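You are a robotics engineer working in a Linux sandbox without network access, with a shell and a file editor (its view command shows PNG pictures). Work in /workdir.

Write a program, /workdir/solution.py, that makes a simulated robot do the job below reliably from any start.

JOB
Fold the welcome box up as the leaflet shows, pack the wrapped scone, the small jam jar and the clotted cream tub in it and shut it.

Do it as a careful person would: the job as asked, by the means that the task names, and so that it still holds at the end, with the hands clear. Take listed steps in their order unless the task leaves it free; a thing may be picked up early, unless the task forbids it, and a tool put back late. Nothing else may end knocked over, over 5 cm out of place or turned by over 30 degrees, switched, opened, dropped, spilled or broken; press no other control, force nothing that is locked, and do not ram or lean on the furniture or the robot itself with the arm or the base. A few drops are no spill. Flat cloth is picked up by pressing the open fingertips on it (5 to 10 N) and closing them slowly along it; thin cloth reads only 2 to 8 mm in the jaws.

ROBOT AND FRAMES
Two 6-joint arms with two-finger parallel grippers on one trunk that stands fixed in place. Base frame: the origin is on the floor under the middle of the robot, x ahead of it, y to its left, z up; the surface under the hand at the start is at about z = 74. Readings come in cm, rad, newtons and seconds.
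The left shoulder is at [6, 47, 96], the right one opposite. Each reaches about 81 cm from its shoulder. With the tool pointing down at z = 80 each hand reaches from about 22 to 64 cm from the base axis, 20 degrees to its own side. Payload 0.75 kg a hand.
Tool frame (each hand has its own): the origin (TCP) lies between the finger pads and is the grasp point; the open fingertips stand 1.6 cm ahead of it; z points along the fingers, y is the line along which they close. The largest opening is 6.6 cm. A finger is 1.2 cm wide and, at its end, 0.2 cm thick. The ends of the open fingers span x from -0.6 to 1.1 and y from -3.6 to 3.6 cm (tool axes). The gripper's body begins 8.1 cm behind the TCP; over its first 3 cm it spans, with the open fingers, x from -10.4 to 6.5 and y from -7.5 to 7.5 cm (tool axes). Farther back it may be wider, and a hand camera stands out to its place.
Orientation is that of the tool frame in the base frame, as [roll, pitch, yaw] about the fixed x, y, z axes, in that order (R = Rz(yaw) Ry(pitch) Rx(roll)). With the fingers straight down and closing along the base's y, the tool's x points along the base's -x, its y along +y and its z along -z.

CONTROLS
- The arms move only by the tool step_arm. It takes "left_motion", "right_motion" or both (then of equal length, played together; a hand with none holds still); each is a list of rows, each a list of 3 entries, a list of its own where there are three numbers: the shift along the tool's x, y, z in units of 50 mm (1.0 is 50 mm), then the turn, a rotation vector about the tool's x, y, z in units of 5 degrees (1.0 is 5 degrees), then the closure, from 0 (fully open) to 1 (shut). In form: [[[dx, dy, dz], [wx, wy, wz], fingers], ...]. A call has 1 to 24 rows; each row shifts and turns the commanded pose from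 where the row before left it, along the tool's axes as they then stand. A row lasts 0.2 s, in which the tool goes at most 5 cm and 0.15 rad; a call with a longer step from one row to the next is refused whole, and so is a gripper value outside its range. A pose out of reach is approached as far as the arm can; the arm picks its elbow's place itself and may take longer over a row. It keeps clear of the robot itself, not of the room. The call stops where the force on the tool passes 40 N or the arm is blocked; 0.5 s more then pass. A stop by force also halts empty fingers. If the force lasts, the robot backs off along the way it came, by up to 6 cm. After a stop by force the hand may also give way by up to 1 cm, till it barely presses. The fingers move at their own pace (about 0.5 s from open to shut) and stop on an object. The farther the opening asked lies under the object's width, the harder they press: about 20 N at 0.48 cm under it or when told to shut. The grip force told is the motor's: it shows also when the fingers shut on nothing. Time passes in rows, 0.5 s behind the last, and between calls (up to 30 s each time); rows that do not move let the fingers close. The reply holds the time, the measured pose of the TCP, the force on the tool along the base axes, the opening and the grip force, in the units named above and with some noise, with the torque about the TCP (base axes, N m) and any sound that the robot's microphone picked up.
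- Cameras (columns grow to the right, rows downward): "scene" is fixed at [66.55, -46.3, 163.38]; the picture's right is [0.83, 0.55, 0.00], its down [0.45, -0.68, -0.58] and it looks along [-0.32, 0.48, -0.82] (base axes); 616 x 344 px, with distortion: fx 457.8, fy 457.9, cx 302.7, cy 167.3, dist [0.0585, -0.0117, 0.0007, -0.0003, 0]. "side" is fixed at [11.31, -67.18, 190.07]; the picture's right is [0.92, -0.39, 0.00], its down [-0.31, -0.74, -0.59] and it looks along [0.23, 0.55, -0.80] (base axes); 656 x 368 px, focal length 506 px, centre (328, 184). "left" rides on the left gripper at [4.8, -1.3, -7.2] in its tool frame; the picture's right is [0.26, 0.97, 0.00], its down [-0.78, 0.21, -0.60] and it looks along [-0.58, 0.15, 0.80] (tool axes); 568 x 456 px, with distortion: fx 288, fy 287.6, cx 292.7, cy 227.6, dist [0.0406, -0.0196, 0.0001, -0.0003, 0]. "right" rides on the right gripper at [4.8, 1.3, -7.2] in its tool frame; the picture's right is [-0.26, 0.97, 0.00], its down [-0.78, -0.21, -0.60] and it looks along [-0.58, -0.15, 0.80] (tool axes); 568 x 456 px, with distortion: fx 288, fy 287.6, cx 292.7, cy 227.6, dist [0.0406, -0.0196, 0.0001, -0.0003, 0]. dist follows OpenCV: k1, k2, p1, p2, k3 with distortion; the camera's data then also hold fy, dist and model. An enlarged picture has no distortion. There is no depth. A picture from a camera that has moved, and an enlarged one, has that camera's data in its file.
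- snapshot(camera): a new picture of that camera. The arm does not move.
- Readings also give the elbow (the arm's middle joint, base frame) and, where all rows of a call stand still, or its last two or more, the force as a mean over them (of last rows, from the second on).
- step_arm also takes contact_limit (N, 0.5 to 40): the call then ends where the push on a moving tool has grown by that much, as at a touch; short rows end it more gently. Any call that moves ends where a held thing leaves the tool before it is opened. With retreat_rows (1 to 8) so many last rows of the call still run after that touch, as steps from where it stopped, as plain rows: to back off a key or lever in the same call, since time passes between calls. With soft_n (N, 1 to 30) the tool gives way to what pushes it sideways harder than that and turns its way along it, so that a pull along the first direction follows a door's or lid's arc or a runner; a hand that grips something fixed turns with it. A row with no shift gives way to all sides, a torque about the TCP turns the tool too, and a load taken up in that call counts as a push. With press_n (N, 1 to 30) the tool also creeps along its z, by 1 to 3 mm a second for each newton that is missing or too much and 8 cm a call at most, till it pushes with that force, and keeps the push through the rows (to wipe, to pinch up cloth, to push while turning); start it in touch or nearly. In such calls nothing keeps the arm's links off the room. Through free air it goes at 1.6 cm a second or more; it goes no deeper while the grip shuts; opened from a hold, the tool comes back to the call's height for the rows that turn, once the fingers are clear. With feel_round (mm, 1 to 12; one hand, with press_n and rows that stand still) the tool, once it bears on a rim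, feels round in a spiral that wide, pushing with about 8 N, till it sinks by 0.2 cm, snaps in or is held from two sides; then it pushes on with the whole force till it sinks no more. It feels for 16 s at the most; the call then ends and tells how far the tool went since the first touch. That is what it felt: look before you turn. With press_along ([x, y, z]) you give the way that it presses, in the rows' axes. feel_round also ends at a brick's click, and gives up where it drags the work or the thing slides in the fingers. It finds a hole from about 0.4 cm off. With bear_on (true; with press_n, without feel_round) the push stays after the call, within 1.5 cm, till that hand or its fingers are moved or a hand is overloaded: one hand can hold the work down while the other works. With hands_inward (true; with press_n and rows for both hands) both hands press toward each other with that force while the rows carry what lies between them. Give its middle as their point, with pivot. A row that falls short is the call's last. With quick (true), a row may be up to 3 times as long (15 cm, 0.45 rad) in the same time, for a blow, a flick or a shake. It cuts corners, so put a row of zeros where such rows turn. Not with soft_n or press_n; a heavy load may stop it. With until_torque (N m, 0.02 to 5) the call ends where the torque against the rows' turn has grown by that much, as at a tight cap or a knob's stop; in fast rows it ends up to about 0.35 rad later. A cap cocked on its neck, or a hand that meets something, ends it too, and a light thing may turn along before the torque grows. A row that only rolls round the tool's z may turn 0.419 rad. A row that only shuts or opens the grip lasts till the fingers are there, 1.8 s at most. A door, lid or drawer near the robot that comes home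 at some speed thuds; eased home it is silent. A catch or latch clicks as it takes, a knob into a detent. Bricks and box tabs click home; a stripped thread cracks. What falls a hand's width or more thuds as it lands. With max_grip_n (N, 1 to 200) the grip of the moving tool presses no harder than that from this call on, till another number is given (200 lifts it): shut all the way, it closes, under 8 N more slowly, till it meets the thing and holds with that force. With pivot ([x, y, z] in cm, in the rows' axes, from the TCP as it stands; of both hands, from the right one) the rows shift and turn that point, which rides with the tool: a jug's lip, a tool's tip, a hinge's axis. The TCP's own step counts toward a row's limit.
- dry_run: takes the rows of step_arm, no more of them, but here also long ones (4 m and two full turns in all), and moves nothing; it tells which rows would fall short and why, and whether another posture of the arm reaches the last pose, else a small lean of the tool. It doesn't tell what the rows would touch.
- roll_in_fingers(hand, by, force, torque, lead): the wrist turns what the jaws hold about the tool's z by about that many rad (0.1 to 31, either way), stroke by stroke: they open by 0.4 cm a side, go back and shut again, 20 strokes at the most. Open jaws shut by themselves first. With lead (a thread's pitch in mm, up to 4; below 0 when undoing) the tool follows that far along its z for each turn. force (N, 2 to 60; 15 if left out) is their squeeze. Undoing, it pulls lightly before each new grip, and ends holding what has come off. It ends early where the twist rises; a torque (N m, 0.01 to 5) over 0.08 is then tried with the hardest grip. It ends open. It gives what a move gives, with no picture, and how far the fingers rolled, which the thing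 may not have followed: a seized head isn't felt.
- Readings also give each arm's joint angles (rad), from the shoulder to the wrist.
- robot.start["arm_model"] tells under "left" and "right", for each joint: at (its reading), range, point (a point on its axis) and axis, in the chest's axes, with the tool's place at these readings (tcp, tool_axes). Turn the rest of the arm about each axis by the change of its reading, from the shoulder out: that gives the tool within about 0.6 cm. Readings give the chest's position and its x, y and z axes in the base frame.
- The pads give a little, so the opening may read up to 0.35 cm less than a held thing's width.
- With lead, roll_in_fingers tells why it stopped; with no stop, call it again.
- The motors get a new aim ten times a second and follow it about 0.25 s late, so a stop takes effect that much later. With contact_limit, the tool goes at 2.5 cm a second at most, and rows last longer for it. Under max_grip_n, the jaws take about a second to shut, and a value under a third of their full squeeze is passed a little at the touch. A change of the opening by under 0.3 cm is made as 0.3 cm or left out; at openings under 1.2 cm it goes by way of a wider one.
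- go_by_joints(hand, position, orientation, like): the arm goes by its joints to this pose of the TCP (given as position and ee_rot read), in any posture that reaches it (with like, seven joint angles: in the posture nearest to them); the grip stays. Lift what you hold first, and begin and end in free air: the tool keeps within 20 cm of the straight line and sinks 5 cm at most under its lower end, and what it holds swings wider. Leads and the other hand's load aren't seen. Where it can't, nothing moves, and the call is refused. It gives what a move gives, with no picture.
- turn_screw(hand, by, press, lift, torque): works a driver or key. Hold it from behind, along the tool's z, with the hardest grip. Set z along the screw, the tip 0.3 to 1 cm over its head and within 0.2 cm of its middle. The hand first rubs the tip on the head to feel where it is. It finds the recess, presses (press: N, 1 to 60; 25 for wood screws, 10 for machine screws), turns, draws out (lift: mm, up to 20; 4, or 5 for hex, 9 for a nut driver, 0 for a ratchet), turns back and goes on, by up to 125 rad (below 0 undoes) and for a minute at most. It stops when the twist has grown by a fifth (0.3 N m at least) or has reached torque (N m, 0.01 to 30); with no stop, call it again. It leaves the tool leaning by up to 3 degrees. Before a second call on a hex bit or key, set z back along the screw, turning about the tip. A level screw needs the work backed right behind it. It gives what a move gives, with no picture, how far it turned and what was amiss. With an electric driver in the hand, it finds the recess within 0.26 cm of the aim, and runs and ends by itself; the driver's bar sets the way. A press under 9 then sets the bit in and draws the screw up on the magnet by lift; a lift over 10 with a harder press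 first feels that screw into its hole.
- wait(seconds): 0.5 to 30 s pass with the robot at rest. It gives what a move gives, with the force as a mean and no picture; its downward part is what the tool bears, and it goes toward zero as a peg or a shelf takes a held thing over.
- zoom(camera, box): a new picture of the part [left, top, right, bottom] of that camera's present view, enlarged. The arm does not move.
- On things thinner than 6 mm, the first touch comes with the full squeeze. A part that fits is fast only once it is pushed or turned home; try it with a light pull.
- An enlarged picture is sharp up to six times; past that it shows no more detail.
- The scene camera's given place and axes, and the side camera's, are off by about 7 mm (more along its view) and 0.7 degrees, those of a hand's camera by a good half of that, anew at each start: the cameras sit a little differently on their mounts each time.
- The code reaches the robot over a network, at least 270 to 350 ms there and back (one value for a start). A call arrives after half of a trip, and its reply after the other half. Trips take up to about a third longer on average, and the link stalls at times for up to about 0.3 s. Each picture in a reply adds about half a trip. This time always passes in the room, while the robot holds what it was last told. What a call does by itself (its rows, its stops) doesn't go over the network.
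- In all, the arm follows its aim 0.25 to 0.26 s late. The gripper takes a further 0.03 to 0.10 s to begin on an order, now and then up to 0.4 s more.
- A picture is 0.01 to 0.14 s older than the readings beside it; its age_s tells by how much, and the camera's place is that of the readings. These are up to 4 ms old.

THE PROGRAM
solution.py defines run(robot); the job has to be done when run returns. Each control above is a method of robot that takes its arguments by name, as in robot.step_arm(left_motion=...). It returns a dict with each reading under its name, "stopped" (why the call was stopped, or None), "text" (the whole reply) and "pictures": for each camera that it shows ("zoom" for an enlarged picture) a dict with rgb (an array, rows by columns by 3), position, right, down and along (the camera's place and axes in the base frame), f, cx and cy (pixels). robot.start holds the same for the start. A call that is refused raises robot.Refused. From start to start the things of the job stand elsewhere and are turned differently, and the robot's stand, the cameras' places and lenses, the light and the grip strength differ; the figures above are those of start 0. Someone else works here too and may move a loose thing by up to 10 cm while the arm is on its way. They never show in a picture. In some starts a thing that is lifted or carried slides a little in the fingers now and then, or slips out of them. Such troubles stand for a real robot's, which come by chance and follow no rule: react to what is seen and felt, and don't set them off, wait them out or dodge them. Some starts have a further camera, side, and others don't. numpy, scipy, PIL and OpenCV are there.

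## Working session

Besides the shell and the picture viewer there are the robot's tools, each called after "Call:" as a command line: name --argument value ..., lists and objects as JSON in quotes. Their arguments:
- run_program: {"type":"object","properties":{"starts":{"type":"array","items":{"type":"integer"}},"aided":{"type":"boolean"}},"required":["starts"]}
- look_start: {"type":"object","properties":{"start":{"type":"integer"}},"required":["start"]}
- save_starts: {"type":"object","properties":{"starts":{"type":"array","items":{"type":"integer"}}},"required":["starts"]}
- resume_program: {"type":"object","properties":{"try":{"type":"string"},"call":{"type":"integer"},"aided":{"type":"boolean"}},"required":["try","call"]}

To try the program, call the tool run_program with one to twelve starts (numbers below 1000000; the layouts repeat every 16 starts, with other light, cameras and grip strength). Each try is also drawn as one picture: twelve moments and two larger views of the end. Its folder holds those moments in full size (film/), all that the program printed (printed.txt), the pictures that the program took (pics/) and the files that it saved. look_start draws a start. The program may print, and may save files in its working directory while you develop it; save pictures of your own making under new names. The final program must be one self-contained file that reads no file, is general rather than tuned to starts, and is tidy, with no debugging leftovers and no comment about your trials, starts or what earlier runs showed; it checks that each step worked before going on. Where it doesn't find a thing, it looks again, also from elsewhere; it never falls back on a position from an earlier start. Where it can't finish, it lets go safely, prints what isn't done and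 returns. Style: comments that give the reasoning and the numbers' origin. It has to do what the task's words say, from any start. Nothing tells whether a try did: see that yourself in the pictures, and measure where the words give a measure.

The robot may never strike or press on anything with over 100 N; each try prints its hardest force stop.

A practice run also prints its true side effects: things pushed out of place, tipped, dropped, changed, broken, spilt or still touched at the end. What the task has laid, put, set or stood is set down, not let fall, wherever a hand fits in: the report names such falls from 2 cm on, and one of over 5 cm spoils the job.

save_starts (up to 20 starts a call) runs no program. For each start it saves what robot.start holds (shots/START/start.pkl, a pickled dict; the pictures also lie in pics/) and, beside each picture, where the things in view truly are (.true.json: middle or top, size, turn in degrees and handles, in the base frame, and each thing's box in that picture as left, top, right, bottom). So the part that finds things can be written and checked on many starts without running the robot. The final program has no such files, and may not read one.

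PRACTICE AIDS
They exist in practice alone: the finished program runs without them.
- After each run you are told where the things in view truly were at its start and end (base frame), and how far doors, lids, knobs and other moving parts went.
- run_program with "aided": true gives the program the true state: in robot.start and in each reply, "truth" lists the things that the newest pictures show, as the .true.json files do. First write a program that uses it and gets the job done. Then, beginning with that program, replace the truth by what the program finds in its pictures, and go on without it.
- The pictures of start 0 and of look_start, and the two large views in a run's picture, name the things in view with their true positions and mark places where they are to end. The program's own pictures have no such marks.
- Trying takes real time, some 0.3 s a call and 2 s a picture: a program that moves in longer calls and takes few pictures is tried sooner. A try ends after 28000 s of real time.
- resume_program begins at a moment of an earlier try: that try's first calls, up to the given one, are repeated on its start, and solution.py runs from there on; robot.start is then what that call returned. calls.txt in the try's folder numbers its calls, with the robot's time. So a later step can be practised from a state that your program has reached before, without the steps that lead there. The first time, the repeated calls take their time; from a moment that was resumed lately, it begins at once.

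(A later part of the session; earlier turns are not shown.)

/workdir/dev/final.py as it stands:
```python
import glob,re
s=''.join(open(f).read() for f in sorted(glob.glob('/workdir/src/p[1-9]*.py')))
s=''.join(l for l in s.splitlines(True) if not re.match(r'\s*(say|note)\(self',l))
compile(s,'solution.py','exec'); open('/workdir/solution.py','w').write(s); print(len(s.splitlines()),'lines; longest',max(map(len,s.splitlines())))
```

```bash
cd /workdir && python3 dev/final.py && wc -l solution.py && diff solution.py dev/final_090.py && echo same; ls runs | tail -5
```

```text
1859 lines; longest 138
1859 solution.py
same
089_start9
092_start110
092_start117
092_start12
092_start131
```

Call:
run_program --starts '[208,209,210,212,213,215,220,223]'

```text
start 208: the program ran to its end; ended at 1581 s after 707 calls; force stops 0; side effects: none; picture: runs/093_start208/film.png
truly, at the start (base frame, cm): welcome box middle [43.0, 17.2, 74.1], turned 16.0 degrees; wrapped scone middle [41.4, -26.2, 75.5], turned 56.0 degrees; welcome box inside top [42.9, 17.4, 74.3], turned 16.0 degrees; small jam jar middle [45.5, -10.5, 75.6], turned -101.0 degrees; clotted cream tub middle [58.4, -14.5, 75.3], turned -50.0 degrees; welcome box left side middle [32.1, 14.1, 74.1], turned to -0.0 degrees (shut 90.0, open 0.0); welcome box left front ear middle [35.1, 3.7, 74.1], turned to -0.0 degrees (shut 90.0, open 0.0); welcome box front wall middle [46.0, 6.8, 74.1], turned to -0.0 degrees (shut 90.0, open 0.0); welcome box left back ear middle [29.1, 24.4, 74.1], turned to 0.0 degrees (shut 90.0, open 0.0); welcome box wall top middle [46.8, 4.0, 74.1], turned to -0.0 degrees (shut 90.0, open 0.0); welcome box inner wall middle [47.6, 1.1, 74.1],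 turned to -0.0 degrees (shut 90.0, open 0.0); welcome box back wall middle [39.9, 27.6, 74.1], turned to -0.0 degrees (shut 90.0, open 0.0); welcome box right side middle [53.8, 20.4, 74.1], turned to -0.0 degrees (shut 90.0, open 0.0); welcome box right front ear middle [56.8, 10.1, 74.1], turned to -0.0 degrees (shut 90.0, open 0.0); welcome box left lid wing middle [27.1, 35.0, 74.1], turned to 0.0 degrees (shut 90.0, open 0.0); welcome box right back ear middle [50.8, 30.7, 74.1], turned to 0.0 degrees (shut 90.0, open 0.0)
truly, at the end (base frame, cm): welcome box middle [34.7, 2.9, 74.1], turned 0.0 degrees; wrapped scone middle [31.4, 5.1, 75.8], turned 50.0 degrees; welcome box inside top [34.7, 3.0, 74.3], turned 0.0 degrees; small jam jar middle [38.3, 5.3, 75.9], turned -106.0 degrees; clotted cream tub middle [34.8, -0.3, 75.6], turned 9.0 degrees; welcome box back wall middle [34.8, 11.1, 76.8], turned to 87.8 degrees (shut 90.0, open 0.0); welcome box left back ear middle [29.1, 10.7, 76.7], turned to 89.5 degrees (shut 90.0, open 0.0); welcome box right back ear middle [40.5, 10.7, 76.7], turned to 89.5 degrees (shut 90.0, open 0.0); welcome box wall top middle [34.7, -5.0, 79.4], turned to 93.3 degrees (shut 90.0, open 0.0); welcome box lid middle [34.7, 3.6, 79.1], turned to 94.6 degrees (shut 90.0, open 0.0); welcome box front wall middle [34.7, -5.3, 76.8], turned to 89.5 degrees (shut 90.0, open 0.0); welcome box inner wall middle [34.7, -4.6, 76.8], turned to 85.9 degrees (shut 90.0, open 0.0); welcome box right front ear middle [40.3, -5.0, 76.7], turned to 89.6 degrees (shut 90.0, open 0.0); welcome box left front ear middle [29.0, -4.9, 76.7], turned to 89.6 degrees (shut 90.0, open 0.0); welcome box lid flap middle [34.7, -4.2, 76.6], turned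 to 85.1 degrees (shut 90.0, open 0.0); welcome box left lid wing middle [27.0, 3.4, 77.1], turned to 102.0 degrees (shut 90.0, open 0.0)
truly, parts that move: welcome box left side turns from 90 (shut) to 0 (open) degrees: -0 at the start, -0.1 to 160.3 on the way, 91 at the end; welcome box left front ear turns from 90 (shut) to 0 (open) degrees: -0 at the start, -76.2 to 152.6 on the way, 89.6 at the end; welcome box front wall turns from 90 (shut) to 0 (open) degrees: -0 at the start, -0 to 90.6 on the way, 89.5 at the end; welcome box left back ear turns from 90 (shut) to 0 (open) degrees: 0 at the start, -76.1 to 156.9 on the way, 89.5 at the end; welcome box wall top turns from 90 (shut) to 0 (open) degrees: -0 at the start, -0 to 95 on the way, 93.3 at the end; welcome box inner wall turns from 90 (shut) to 0 (open) degrees: -0 at the start, -0 to 133.6 on the way, 85.9 at the end; welcome box back wall turns from 90 (shut) to 0 (open) degrees: -0 at the start, -2.3 to 90.5 on the way, 87.8 at the end; welcome box right side turns from 90 (shut) to 0 (open) degrees: -0 at the start, -0 to 160.7 on the way, 91.4 at the end
Trying to pack the scone: the scone is not where it was
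The box is folded, packed and shut.

start 209: the program ran to its end; ended at 1469 s after 631 calls; force stops 0; side effects: none; picture: runs/093_start209/film.png
truly, at the start (base frame, cm): welcome box middle [36.4, 11.7, 74.1], turned -16.0 degrees; wrapped scone middle [51.1, -14.9, 75.5], turned -105.0 degrees; welcome box inside top [36.4, 11.9, 74.3], turned -16.0 degrees; small jam jar middle [60.1, 5.5, 75.6], turned -19.0 degrees; clotted cream tub middle [30.2, -15.6, 75.3], turned -141.0 degrees; welcome box inner wall middle [31.8, -4.4, 74.1], turned to -0.0 degrees (shut 90.0, open 0.0); welcome box wall top middle [32.6, -1.6, 74.1], turned to -0.0 degrees (shut 90.0, open 0.0); welcome box left side middle [25.5, 14.8, 74.1], turned to -0.0 degrees (shut 90.0, open 0.0); welcome box front wall middle [33.4, 1.3, 74.1], turned to -0.0 degrees (shut 90.0, open 0.0); welcome box left back ear middle [28.5, 25.2, 74.1], turned to 0.0 degrees (shut 90.0, open 0.0); welcome box back wall middle [39.4, 22.1, 74.1], turned to -0.0 degrees (shut 90.0, open 0.0); welcome box left front ear middle [22.6, 4.5, 74.1], turned to -0.0 degrees (shut 90.0, open 0.0); welcome box right front ear middle [44.3, -1.7, 74.1], turned to -0.0 degrees (shut 90.0, open 0.0); welcome box right side middle [47.3, 8.6, 74.1], turned to -0.0 degrees (shut 90.0, open 0.0); welcome box left lid wing middle [32.4, 35.2, 74.1], turned to 0.0 degrees (shut 90.0, open 0.0); welcome box right back ear middle [50.2, 18.9, 74.1], turned to 0.0 degrees (shut 90.0, open 0.0)
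truly, at the end (base frame, cm): welcome box middle [35.4, 2.4, 74.1], turned -1.0 degrees; wrapped scone middle [32.1, 4.7, 75.8], turned -141.0 degrees; welcome box inside top [35.4, 2.6, 74.3], turned -1.0 degrees; small jam jar middle [39.2, 4.6, 75.9], turned -37.0 degrees; clotted cream tub middle [35.5, -1.3, 75.6], turned -101.0 degrees; welcome box back wall middle [35.5, 10.7, 76.8], turned to 87.8 degrees (shut 90.0, open 0.0); welcome box right back ear middle [41.2, 10.2, 76.8], turned to 89.5 degrees (shut 90.0, open 0.0); welcome box left back ear middle [29.8, 10.3, 76.7], turned to 89.5 degrees (shut 90.0, open 0.0); welcome box wall top middle [35.3, -5.4, 79.4], turned to 92.5 degrees (shut 90.0, open 0.0); welcome box front wall middle [35.3, -5.8, 76.8], turned to 89.5 degrees (shut 90.0, open 0.0); welcome box inner wall middle [35.3, -5.1, 76.8], turned to 86.7 degrees (shut 90.0, open 0.0); welcome box right front ear middle [41.0, -5.5, 76.8], turned to 89.6 degrees (shut 90.0, open 0.0); welcome box lid middle [35.4, 3.1, 79.1], turned to 94.6 degrees (shut 90.0, open 0.0); welcome box left front ear middle [29.6, -5.4, 76.7], turned to 89.6 degrees (shut 90.0, open 0.0); welcome box lid flap middle [35.3, -4.6, 76.6], turned to 85.1 degrees (shut 90.0, open 0.0); welcome box right lid wing middle [43.1, 2.8, 77.1], turned to 102.8 degrees (shut 90.0, open 0.0)
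truly, parts that move: welcome box inner wall turns from 90 (shut) to 0 (open) degrees: -0 at the start, -0 to 134.1 on the way, 86.7 at the end; welcome box wall top turns from 90 (shut) to 0 (open) degrees: -0 at the start, -0 to 94.4 on the way, 92.5 at the end; welcome box left side turns from 90 (shut) to 0 (open) degrees: -0 at the start, -0.6 to 159.4 on the way, 91.4 at the end; welcome box front wall turns from 90 (shut) to 0 (open) degrees: -0 at the start, -0 to 90.6 on the way, 89.5 at the end; welcome box left back ear turns from 90 (shut) to 0 (open) degrees: 0 at the start, -73.4 to 155.4 on the way, 89.5 at the end; welcome box back wall turns from 90 (shut) to 0 (open) degrees: -0 at the start, -2.2 to 90.5 on the way, 87.8 at the end; welcome box left front ear turns from 90 (shut) to 0 (open) degrees: -0 at the start, -73.5 to 154.1 on the way, 89.6 at the end; welcome box right front ear turns from 90 (shut) to 0 (open) degrees: -0 at the start, -77.5 to 155.5 on the way, 89.6 at the end
The box is folded, packed and shut.

start 210: the program ran to its end; ended at 1379 s after 625 calls; force stops 0; side effects: none; picture: runs/093_start210/film.png
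truly, at the start (base frame, cm): welcome box middle [28.7, 6.4, 74.1], turned -5.0 degrees; wrapped scone middle [40.0, -20.4, 75.5], turned -115.0 degrees; welcome box inside top [28.7, 6.6, 74.3], turned -5.0 degrees; small jam jar middle [48.3, -20.1, 75.6], turned 114.0 degrees; clotted cream tub middle [42.8, -34.6, 75.3], turned -106.0 degrees; welcome box right side middle [40.0, 5.4, 74.1], turned to -0.0 degrees (shut 90.0, open 0.0); welcome box right back ear middle [40.9, 16.2, 74.1], turned to 0.0 degrees (shut 90.0, open 0.0); welcome box right front ear middle [39.0, -5.3, 74.1], turned to -0.0 degrees (shut 90.0, open 0.0); welcome box back wall middle [29.6, 17.2, 74.1], turned to -0.0 degrees (shut 90.0, open 0.0); welcome box front wall middle [27.7, -4.4, 74.1], turned to -0.0 degrees (shut 90.0, open 0.0); welcome box wall top middle [27.5, -7.4, 74.1], turned to -0.0 degrees (shut 90.0, open 0.0); welcome box left side middle [17.4, 7.4, 74.1], turned to -0.0 degrees (shut 90.0, open 0.0); welcome box inner wall middle [27.2, -10.3, 74.1], turned to -0.0 degrees (shut 90.0, open 0.0); welcome box left back ear middle [18.3, 18.1, 74.1], turned to 0.0 degrees (shut 90.0, open 0.0); welcome box left front ear middle [16.5, -3.3, 74.1], turned to -0.0 degrees (shut 90.0, open 0.0); welcome box right lid wing middle [40.7, 26.9, 74.1], turned to 0.0 degrees (shut 90.0, open 0.0)
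truly, at the end (base frame, cm): welcome box middle [35.4, 2.1, 74.1], turned 0.0 degrees; wrapped scone middle [32.0, 4.2, 75.8], turned -153.0 degrees; welcome box inside top [35.4, 2.3, 74.3], turned 0.0 degrees; small jam jar middle [39.1, 4.5, 75.9], turned 120.0 degrees; clotted cream tub middle [35.4, -1.3, 75.6], turned -34.0 degrees; welcome box back wall middle [35.4, 10.4, 76.8], turned to 87.8 degrees (shut 90.0, open 0.0); welcome box right back ear middle [41.0, 10.0, 76.7], turned to 89.5 degrees (shut 90.0, open 0.0); welcome box left back ear middle [29.7, 9.9, 76.7], turned to 89.5 degrees (shut 90.0, open 0.0); welcome box wall top middle [35.4, -5.7, 79.4], turned to 92.8 degrees (shut 90.0, open 0.0); welcome box front wall middle [35.4, -6.1, 76.8], turned to 89.5 degrees (shut 90.0, open 0.0); welcome box inner wall middle [35.4, -5.4, 76.8], turned to 86.4 degrees (shut 90.0, open 0.0); welcome box lid middle [35.4, 2.8, 79.1], turned to 94.7 degrees (shut 90.0, open 0.0); welcome box right front ear middle [41.1, -5.7, 76.7], turned to 89.6 degrees (shut 90.0, open 0.0); welcome box lid flap middle [35.4, -4.9, 76.6], turned to 85.1 degrees (shut 90.0, open 0.0); welcome box right lid wing middle [43.5, 2.6, 77.1], turned to 93.1 degrees (shut 90.0, open 0.0); welcome box left lid wing middle [27.6, 2.5, 77.1], turned to 102.5 degrees (shut 90.0, open 0.0)
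truly, parts that move: welcome box right side turns from 90 (shut) to 0 (open) degrees: -0 at the start, -0.1 to 161 on the way, 91.1 at the end; welcome box right back ear turns from 90 (shut) to 0 (open) degrees: 0 at the start, -78.6 to 156.9 on the way, 89.5 at the end; welcome box right front ear turns from 90 (shut) to 0 (open) degrees: -0 at the start, -78.7 to 155.8 on the way, 89.6 at the end; welcome box back wall turns from 90 (shut) to 0 (open) degrees: -0 at the start, -2.2 to 90.5 on the way, 87.8 at the end; welcome box front wall turns from 90 (shut) to 0 (open) degrees: -0 at the start, -0 to 90.6 on the way, 89.5 at the end; welcome box wall top turns from 90 (shut) to 0 (open) degrees: -0 at the start, -0 to 94.7 on the way, 92.8 at the end; welcome box left side turns from 90 (shut) to 0 (open) degrees: -0 at the start, -0 to 159.8 on the way, 91.1 at the end; welcome box inner wall turns from 90 (shut) to 0 (open) degrees: -0 at the start, -0 to 134 on the way, 86.4 at the end
The box is folded, packed and shut.

start 212: the program ran to its end; ended at 1597 s after 720 calls; force stops 0; side effects: none; picture: runs/093_start212/film.png
truly, at the start (base frame, cm): welcome box middle [41.1, 24.1, 74.1], turned 16.0 degrees; wrapped scone middle [30.9, -1.5, 75.5], turned 19.0 degrees; welcome box inside top [41.1, 24.2, 74.3], turned 16.0 degrees; small jam jar middle [62.6, 9.2, 75.6], turned 138.0 degrees; clotted cream tub middle [43.9, -12.1, 75.3], turned 118.0 degrees; welcome box left side middle [30.2, 21.0, 74.1], turned to -0.0 degrees (shut 90.0, open 0.0); welcome box front wall middle [44.1, 13.7, 74.1], turned to -0.0 degrees (shut 90.0, open 0.0); welcome box left front ear middle [33.2, 10.6, 74.1], turned to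 -0.0 degrees (shut 90.0, open 0.0); welcome box back wall middle [38.2, 34.5, 74.1], turned to -0.0 degrees (shut 90.0, open 0.0); welcome box left back ear middle [27.3, 31.3, 74.1], turned to 0.0 degrees (shut 90.0, open 0.0); welcome box wall top middle [44.9, 10.8, 74.1], turned to -0.0 degrees (shut 90.0, open 0.0); welcome box inner wall middle [45.7, 8.0, 74.1], turned to -0.0 degrees (shut 90.0, open 0.0); welcome box right side middle [52.0, 27.2, 74.1], turned to -0.0 degrees (shut 90.0, open 0.0); welcome box right front ear middle [54.9, 16.8, 74.1], turned to -0.0 degrees (shut 90.0, open 0.0); welcome box right back ear middle [49.1, 37.5, 74.1], turned to 0.0 degrees (shut 90.0, open 0.0); welcome box lid middle [35.4, 44.4, 74.1], turned to 0.0 degrees (shut 90.0, open 0.0)
truly, at the end (base frame, cm): welcome box middle [35.8, 2.3, 74.1], turned 0.0 degrees; wrapped scone middle [32.5, 4.5, 75.8], turned -45.0 degrees; welcome box inside top [35.8, 2.5, 74.3], turned 0.0 degrees; small jam jar middle [39.4, 4.7, 75.9], turned 118.0 degrees; clotted cream tub middle [35.8, -0.8, 75.6], turned 165.0 degrees; welcome box back wall middle [35.8, 10.6, 76.8], turned to 87.8 degrees (shut 90.0, open 0.0); welcome box right back ear middle [41.5, 10.2, 76.7], turned to 89.5 degrees (shut 90.0, open 0.0); welcome box left back ear middle [30.1, 10.2, 76.7], turned to 89.5 degrees (shut 90.0, open 0.0); welcome box wall top middle [35.8, -5.5, 79.4], turned to 92.7 degrees (shut 90.0, open 0.0); welcome box front wall middle [35.8, -5.9, 76.8], turned to 89.5 degrees (shut 90.0, open 0.0); welcome box inner wall middle [35.8, -5.2, 76.8], turned to 86.6 degrees (shut 90.0, open 0.0); welcome box right front ear middle [41.5, -5.5, 76.7], turned to 89.6 degrees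 (shut 90.0, open 0.0); welcome box left front ear middle [30.1, -5.5, 76.7], turned to 89.6 degrees (shut 90.0, open 0.0); welcome box lid middle [35.8, 3.0, 79.1], turned to 94.7 degrees (shut 90.0, open 0.0); welcome box lid flap middle [35.8, -4.7, 76.6], turned to 85.1 degrees (shut 90.0, open 0.0); welcome box right lid wing middle [43.9, 2.8, 77.1], turned to 93.5 degrees (shut 90.0, open 0.0)
truly, parts that move: welcome box left side turns from 90 (shut) to 0 (open) degrees: -0 at the start, -0.3 to 160.4 on the way, 91 at the end; welcome box front wall turns from 90 (shut) to 0 (open) degrees: -0 at the start, -0 to 90.6 on the way, 89.5 at the end; welcome box left front ear turns from 90 (shut) to 0 (open) degrees: -0 at the start, -76.7 to 154.1 on the way, 89.6 at the end; welcome box back wall turns from 90 (shut) to 0 (open) degrees: -0 at the start, -2.3 to 90.5 on the way, 87.8 at the end; welcome box left back ear turns from 90 (shut) to 0 (open) degrees: 0 at the start, -76.7 to 157.4 on the way, 89.5 at the end; welcome box wall top turns from 90 (shut) to 0 (open) degrees: -0 at the start, -0 to 94.3 on the way, 92.7 at the end; welcome box inner wall turns from 90 (shut) to 0 (open) degrees: -0 at the start, -0 to 138.5 on the way, 86.6 at the end; welcome box right side turns from 90 (shut) to 0 (open) degrees: -0 at the start, -0 to 161 on the way, 91.1 at the end
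The box is folded, packed and shut.

start 213: the program ran to its end; ended at 1392 s after 610 calls; force stops 0; side effects: none; picture: runs/093_start213/film.png
truly, at the start (base frame, cm): welcome box middle [44.8, 3.0, 74.1], turned -6.0 degrees; wrapped scone middle [61.6, -16.2, 75.5], turned 135.0 degrees; welcome box inside top [44.8, 3.2, 74.3], turned -6.0 degrees; small jam jar middle [44.7, -21.6, 75.6], turned 63.0 degrees; clotted cream tub middle [38.3, -30.2, 75.3], turned -17.0 degrees; welcome box left side middle [33.6, 4.3, 74.1], turned to -0.0 degrees (shut 90.0, open 0.0); welcome box left back ear middle [34.8, 15.0, 74.1], turned to 0.0 degrees (shut 90.0, open 0.0); welcome box back wall middle [46.0, 13.8, 74.1], turned to -0.0 degrees (shut 90.0, open 0.0); welcome box inner wall middle [43.0, -13.6, 74.1], turned to -0.0 degrees (shut 90.0, open 0.0); welcome box left front ear middle [32.4, -6.4, 74.1], turned to -0.0 degrees (shut 90.0, open 0.0); welcome box left lid wing middle [37.0, 25.5, 74.1], turned to 0.0 degrees (shut 90.0, open 0.0); welcome box wall top middle [43.3, -10.7, 74.1], turned to -0.0 degrees (shut 90.0, open 0.0); welcome box lid middle [47.2, 24.0, 74.1], turned to 0.0 degrees (shut 90.0, open 0.0); welcome box front wall middle [43.6, -7.7, 74.1], turned to -0.0 degrees (shut 90.0, open 0.0); welcome box right front ear middle [54.9, -8.9, 74.1], turned to -0.0 degrees (shut 90.0, open 0.0); welcome box right side middle [56.1, 1.8, 74.1], turned to -0.0 degrees (shut 90.0, open 0.0)
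truly, at the end (base frame, cm): welcome box middle [36.2, 2.8, 74.1], turned 0.0 degrees; wrapped scone middle [32.8, 4.9, 75.8], turned 105.0 degrees; welcome box inside top [36.2, 3.0, 74.3], turned 0.0 degrees; small jam jar middle [39.7, 5.1, 75.9], turned 67.0 degrees; clotted cream tub middle [36.2, -0.7, 75.6], turned 45.0 degrees; welcome box back wall middle [36.2, 11.1, 76.8], turned to 87.8 degrees (shut 90.0, open 0.0); welcome box left back ear middle [30.5, 10.6, 76.7], turned to 89.5 degrees (shut 90.0, open 0.0); welcome box right back ear middle [41.9, 10.7, 76.7], turned to 89.5 degrees (shut 90.0, open 0.0); welcome box wall top middle [36.3, -5.0, 79.4], turned to 93.2 degrees (shut 90.0, open 0.0); welcome box front wall middle [36.3, -5.4, 76.8], turned to 89.5 degrees (shut 90.0, open 0.0); welcome box lid middle [36.2, 3.5, 79.1], turned to 94.6 degrees (shut 90.0, open 0.0); welcome box inner wall middle [36.3, -4.7, 76.8], turned to 86.0 degrees (shut 90.0, open 0.0); welcome box right front ear middle [42.0, -5.0, 76.7], turned to 89.6 degrees (shut 90.0, open 0.0); welcome box left front ear middle [30.6, -5.1, 76.7], turned to 89.6 degrees (shut 90.0, open 0.0); welcome box lid flap middle [36.3, -4.2, 76.6], turned to 85.1 degrees (shut 90.0, open 0.0); welcome box left lid wing middle [28.5, 3.2, 77.1], turned to 102.4 degrees (shut 90.0, open 0.0)
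truly, parts that move: welcome box left side turns from 90 (shut) to 0 (open) degrees: -0 at the start, -0.4 to 160.1 on the way, 91 at the end; welcome box left back ear turns from 90 (shut) to 0 (open) degrees: 0 at the start, -75.5 to 154.8 on the way, 89.5 at the end; welcome box back wall turns from 90 (shut) to 0 (open) degrees: -0 at the start, -2.4 to 90.5 on the way, 87.8 at the end; welcome box inner wall turns from 90 (shut) to 0 (open) degrees: -0 at the start, -0 to 137.3 on the way, 86 at the end; welcome box left front ear turns from 90 (shut) to 0 (open) degrees: -0 at the start, -75.6 to 153.3 on the way, 89.6 at the end; welcome box left lid wing turns from 90 (shut) to 0 (open) degrees: 0 at the start, 0 to 172 on the way, 102.4 at the end; welcome box wall top turns from 90 (shut) to 0 (open) degrees: -0 at the start, -0 to 94.9 on the way, 93.2 at the end; welcome box lid turns from 90 (shut) to 0 (open) degrees: 0 at the start, -0.9 to 94.7 on the way, 94.6 at the end
The box is folded, packed and shut.

start 215: the program ran to its end; ended at 1618 s after 732 calls; force stops 0; side effects: none; picture: runs/093_start215/film.png
truly, at the start (base frame, cm): welcome box middle [38.1, 24.6, 74.1], turned 26.0 degrees; wrapped scone middle [43.4, -4.2, 75.5], turned 8.0 degrees; welcome box inside top [38.1, 24.7, 74.3], turned 26.0 degrees; small jam jar middle [30.4, -10.7, 75.6], turned -1.0 degrees; clotted cream tub middle [50.9, -16.0, 75.3], turned -80.0 degrees; welcome box left side middle [28.0, 19.6, 74.1], turned to -0.0 degrees (shut 90.0, open 0.0); welcome box left front ear middle [32.7, 9.9, 74.1], turned to -0.0 degrees (shut 90.0, open 0.0); welcome box front wall middle [42.9, 14.8, 74.1], turned to -0.0 degrees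 (shut 90.0, open 0.0); welcome box back wall middle [33.4, 34.3, 74.1], turned to -0.0 degrees (shut 90.0, open 0.0); welcome box inner wall middle [45.4, 9.5, 74.1], turned to -0.0 degrees (shut 90.0, open 0.0); welcome box wall top middle [44.2, 12.1, 74.1], turned to -0.0 degrees (shut 90.0, open 0.0); welcome box left back ear middle [23.3, 29.3, 74.1], turned to 0.0 degrees (shut 90.0, open 0.0); welcome box right side middle [48.3, 29.5, 74.1], turned to -0.0 degrees (shut 90.0, open 0.0); welcome box right front ear middle [53.0, 19.8, 74.1], turned to -0.0 degrees (shut 90.0, open 0.0); welcome box right back ear middle [43.6, 39.2, 74.1], turned to 0.0 degrees (shut 90.0, open 0.0); leaflet middle [66.2, 24.4, 87.3], turned -81.0 degrees
truly, at the end (base frame, cm): welcome box middle [35.5, 2.6, 74.1], turned 1.0 degrees; wrapped scone middle [31.9, 4.6, 75.8], turned -40.0 degrees; welcome box inside top [35.5, 2.7, 74.3], turned 1.0 degrees; small jam jar middle [39.1, 5.1, 75.9], turned -18.0 degrees; clotted cream tub middle [35.2, -0.7, 75.6], turned -23.0 degrees; welcome box back wall middle [35.3, 10.8, 76.8], turned to 87.8 degrees (shut 90.0, open 0.0); welcome box right back ear middle [41.0, 10.5, 76.7], turned to 89.5 degrees (shut 90.0, open 0.0); welcome box left back ear middle [29.6, 10.3, 76.8], turned to 89.5 degrees (shut 90.0, open 0.0); welcome box wall top middle [35.6, -5.3, 79.4], turned to 92.8 degrees (shut 90.0, open 0.0); leaflet middle [66.2, 24.4, 87.3], turned -81.0 degrees; welcome box front wall middle [35.6, -5.6, 76.8], turned to 89.5 degrees (shut 90.0, open 0.0); welcome box lid middle [35.4, 3.3, 79.1], turned to 94.6 degrees (shut 90.0, open 0.0); welcome box inner wall middle [35.6, -4.9, 76.8], turned to 86.5 degrees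 (shut 90.0, open 0.0); welcome box left front ear middle [29.9, -5.4, 76.8], turned to 89.6 degrees (shut 90.0, open 0.0); welcome box right front ear middle [41.3, -5.2, 76.7], turned to 89.6 degrees (shut 90.0, open 0.0); welcome box lid flap middle [35.6, -4.5, 76.6], turned to 85.1 degrees (shut 90.0, open 0.0)
truly, parts that move: welcome box left side turns from 90 (shut) to 0 (open) degrees: -0 at the start, -0 to 160.6 on the way, 90.7 at the end; welcome box left front ear turns from 90 (shut) to 0 (open) degrees: -0 at the start, -77.3 to 154.8 on the way, 89.6 at the end; welcome box front wall turns from 90 (shut) to 0 (open) degrees: -0 at the start, -0 to 90.6 on the way, 89.5 at the end; welcome box back wall turns from 90 (shut) to 0 (open) degrees: -0 at the start, -2.3 to 90.5 on the way, 87.8 at the end; welcome box inner wall turns from 90 (shut) to 0 (open) degrees: -0 at the start, -0 to 134.6 on the way, 86.5 at the end; welcome box wall top turns from 90 (shut) to 0 (open) degrees: -0 at the start, -0 to 94.3 on the way, 92.8 at the end; welcome box left back ear turns from 90 (shut) to 0 (open) degrees: 0 at the start, -77.2 to 155.8 on the way, 89.5 at the end; welcome box right side turns from 90 (shut) to 0 (open) degrees: -0 at the start, -0.3 to 160.8 on the way, 91.1 at the end
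The box is folded, packed and shut.

start 220: the program ran to its end; ended at 1576 s after 695 calls; force stops 0; side effects: none; picture: runs/093_start220/film.png
truly, at the start (base frame, cm): welcome box middle [38.6, 21.2, 74.1], turned 4.0 degrees; wrapped scone middle [41.2, -9.7, 75.5], turned 165.0 degrees; welcome box inside top [38.6, 21.4, 74.3], turned 4.0 degrees; small jam jar middle [53.9, -17.1, 75.6], turned -145.0 degrees; clotted cream tub middle [28.3, -16.8, 75.3], turned -138.0 degrees; welcome box left front ear middle [28.0, 9.8, 74.1], turned to -0.0 degrees (shut 90.0, open 0.0); welcome box front wall middle [39.3, 10.4, 74.1], turned to -0.0 degrees (shut 90.0, open 0.0); welcome box left side middle [27.3, 20.5, 74.1], turned to -0.0 degrees (shut 90.0, open 0.0); welcome box wall top middle [39.5, 7.5, 74.1], turned to -0.0 degrees (shut 90.0, open 0.0); welcome box inner wall middle [39.6, 4.5, 74.1], turned to -0.0 degrees (shut 90.0, open 0.0); welcome box left back ear middle [26.6, 31.3, 74.1], turned to 0.0 degrees (shut 90.0, open 0.0); welcome box right front ear middle [50.5, 11.2, 74.1], turned to -0.0 degrees (shut 90.0, open 0.0); welcome box back wall middle [37.9, 32.1, 74.1], turned to -0.0 degrees (shut 90.0, open 0.0); welcome box right side middle [49.9, 22.0, 74.1], turned to -0.0 degrees (shut 90.0, open 0.0); welcome box right back ear middle [49.2, 32.7, 74.1], turned to 0.0 degrees (shut 90.0, open 0.0); welcome box left lid wing middle [27.0, 42.0, 74.1], turned to 0.0 degrees (shut 90.0, open 0.0)
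truly, at the end (base frame, cm): welcome box middle [35.6, 2.7, 74.1], turned 2.0 degrees; wrapped scone middle [32.1, 4.7, 75.8], turned 120.0 degrees; welcome box inside top [35.6, 2.9, 74.3], turned 2.0 degrees; small jam jar middle [39.2, 5.3, 75.9], turned -138.0 degrees; clotted cream tub middle [35.5, -0.6, 75.6], turned -100.0 degrees; welcome box back wall middle [35.3, 11.0, 76.8], turned to 87.8 degrees (shut 90.0, open 0.0); welcome box right back ear middle [41.0, 10.7, 76.7], turned to 89.5 degrees (shut 90.0, open 0.0); welcome box left back ear middle [29.7, 10.4, 76.7], turned to 89.5 degrees (shut 90.0, open 0.0); welcome box wall top middle [35.8, -5.1, 79.4], turned to 93.1 degrees (shut 90.0, open 0.0); welcome box front wall middle [35.8, -5.5, 76.8], turned to 89.5 degrees (shut 90.0, open 0.0); welcome box lid middle [35.6, 3.4, 79.1], turned to 94.7 degrees (shut 90.0, open 0.0); welcome box inner wall middle [35.8, -4.8, 76.8], turned to 86.1 degrees (shut 90.0, open 0.0); welcome box left front ear middle [30.2, -5.3, 76.7], turned to 89.6 degrees (shut 90.0, open 0.0); welcome box right front ear middle [41.5, -5.0, 76.7], turned to 89.6 degrees (shut 90.0, open 0.0); welcome box lid flap middle [35.8, -4.3, 76.6], turned to 85.1 degrees (shut 90.0, open 0.0); welcome box right lid wing middle [43.5, 3.4, 77.1], turned to 99.1 degrees (shut 90.0, open 0.0)
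truly, parts that move: welcome box left front ear turns from 90 (shut) to 0 (open) degrees: -0 at the start, -75.3 to 152.2 on the way, 89.6 at the end; welcome box front wall turns from 90 (shut) to 0 (open) degrees: -0 at the start, -0 to 90.6 on the way, 89.5 at the end; welcome box left side turns from 90 (shut) to 0 (open) degrees: -0 at the start, -0 to 160 on the way, 91.2 at the end; welcome box wall top turns from 90 (shut) to 0 (open) degrees: -0 at the start, -0.1 to 94.9 on the way, 93.1 at the end; welcome box inner wall turns from 90 (shut) to 0 (open) degrees: -0 at the start, -0.1 to 135.6 on the way, 86.1 at the end; welcome box left back ear turns from 90 (shut) to 0 (open) degrees: 0 at the start, -75.3 to 154.1 on the way, 89.5 at the end; welcome box right front ear turns from 90 (shut) to 0 (open) degrees: -0 at the start, -77.9 to 154.5 on the way, 89.6 at the end; welcome box back wall turns from 90 (shut) to 0 (open) degrees: -0 at the start, -4.3 to 90.5 on the way, 87.8 at the end
Trying to lift the far side: stopped in row 1 (left hand): the held thing left the tool; the commanded pose is now the measured one
The box is folded, packed and shut.

start 223: the program ran to its end; ended at 1669 s after 725 calls; force stops 0; side effects: none; picture: runs/093_start223/film.png
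truly, at the start (base frame, cm): welcome box middle [47.4, 28.8, 74.1], turned 17.0 degrees; wrapped scone middle [50.6, -2.9, 75.5], turned 67.0 degrees; welcome box inside top [47.3, 28.9, 74.3], turned 17.0 degrees; small jam jar middle [34.4, -7.2, 75.6], turned -163.0 degrees; clotted cream tub middle [59.3, 3.1, 75.3], turned 13.0 degrees; welcome box left side middle [36.5, 25.5, 74.1], turned to -0.0 degrees (shut 90.0, open 0.0); welcome box left front ear middle [39.6, 15.2, 74.1], turned to -0.0 degrees (shut 90.0, open 0.0); welcome box left back ear middle [33.5, 35.8, 74.1], turned to 0.0 degrees (shut 90.0, open 0.0); welcome box front wall middle [50.4, 18.4, 74.1], turned to -0.0 degrees (shut 90.0, open 0.0); welcome box back wall middle [44.3, 39.1, 74.1], turned to -0.0 degrees (shut 90.0, open 0.0); welcome box wall top middle [51.3, 15.5, 74.1], turned to -0.0 degrees (shut 90.0, open 0.0); welcome box inner wall middle [52.1, 12.7, 74.1], turned to -0.0 degrees (shut 90.0, open 0.0); welcome box right side middle [58.2, 32.0, 74.1], turned to -0.0 degrees (shut 90.0, open 0.0); welcome box left lid wing middle [31.4, 46.4, 74.1], turned to 0.0 degrees (shut 90.0, open 0.0); welcome box right front ear middle [61.2, 21.7, 74.1], turned to -0.0 degrees (shut 90.0, open 0.0); welcome box right back ear middle [55.1, 42.3, 74.1], turned to 0.0 degrees (shut 90.0, open 0.0)
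truly, at the end (base frame, cm): welcome box middle [36.0, 1.6, 74.1], turned -1.0 degrees; wrapped scone middle [32.7, 4.0, 75.8], turned 5.0 degrees; welcome box inside top [36.0, 1.8, 74.3], turned -1.0 degrees; small jam jar middle [39.7, 3.9, 75.9], turned 180.0 degrees; clotted cream tub middle [36.0, -1.7, 75.6], turned 51.0 degrees; welcome box back wall middle [36.1, 9.9, 76.8], turned to 87.8 degrees (shut 90.0, open 0.0); welcome box right back ear middle [41.7, 9.4, 76.7], turned to 89.5 degrees (shut 90.0, open 0.0); welcome box wall top middle [35.9, -6.2, 79.4], turned to 93.2 degrees (shut 90.0, open 0.0); welcome box left back ear middle [30.4, 9.5, 76.7], turned to 89.5 degrees (shut 90.0, open 0.0); welcome box front wall middle [35.9, -6.5, 76.8], turned to 89.5 degrees (shut 90.0, open 0.0); welcome box inner wall middle [35.9, -5.8, 76.8], turned to 86.1 degrees (shut 90.0, open 0.0); welcome box right front ear middle [41.6, -6.3, 76.7], turned to 89.6 degrees (shut 90.0, open 0.0); welcome box left front ear middle [30.3, -6.1, 76.7], turned to 89.6 degrees (shut 90.0, open 0.0); welcome box lid flap middle [35.9, -5.4, 76.6], turned to 85.1 degrees (shut 90.0, open 0.0); welcome box lid middle [36.0, 2.3, 79.1], turned to 94.6 degrees (shut 90.0, open 0.0); welcome box right lid wing middle [43.8, 2.0, 77.1], turned to 101.4 degrees (shut 90.0, open 0.0)
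truly, parts that move: welcome box left side turns from 90 (shut) to 0 (open) degrees: -0 at the start, -1 to 159.6 on the way, 91.3 at the end; welcome box left front ear turns from 90 (shut) to 0 (open) degrees: -0 at the start, -74 to 152.8 on the way, 89.6 at the end; welcome box left back ear turns from 90 (shut) to 0 (open) degrees: 0 at the start, -74 to 154.5 on the way, 89.5 at the end; welcome box front wall turns from 90 (shut) to 0 (open) degrees: -0 at the start, -0 to 90.6 on the way, 89.5 at the end; welcome box back wall turns from 90 (shut) to 0 (open) degrees: -0 at the start, -2.3 to 90.5 on the way, 87.8 at the end; welcome box wall top turns from 90 (shut) to 0 (open) degrees: -0 at the start, -0 to 94.9 on the way, 93.2 at the end; welcome box inner wall turns from 90 (shut) to 0 (open) degrees: -0 at the start, -0 to 133.8 on the way, 86.1 at the end; welcome box right side turns from 90 (shut) to 0 (open) degrees: -0 at the start, -0 to 160.9 on the way, 91.2 at the end
Trying to calibrate the arms: stopped in row 7 (left hand): the held thing left the tool; the commanded pose is now the measured one
The box is folded, packed and shut.
```

```bash
cd /workdir; diff solution.py dev/final_090.py && echo same; for d in runs/093_*; do echo $d; cat $d/printed.txt; done
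```

```text
same
runs/093_start208
Trying to pack the scone: the scone is not where it was
The box is folded, packed and shut.
runs/093_start209
The box is folded, packed and shut.
runs/093_start210
The box is folded, packed and shut.
runs/093_start212
The box is folded, packed and shut.
runs/093_start213
The box is folded, packed and shut.
runs/093_start215
The box is folded, packed and shut.
runs/093_start220
Trying to lift the far side: stopped in row 1 (left hand): the held thing left the tool; the commanded pose is now the measured one
The box is folded, packed and shut.
runs/093_start223
Trying to calibrate the arms: stopped in row 7 (left hand): the held thing left the tool; the commanded pose is now the measured one
The box is folded, packed and shut.
```

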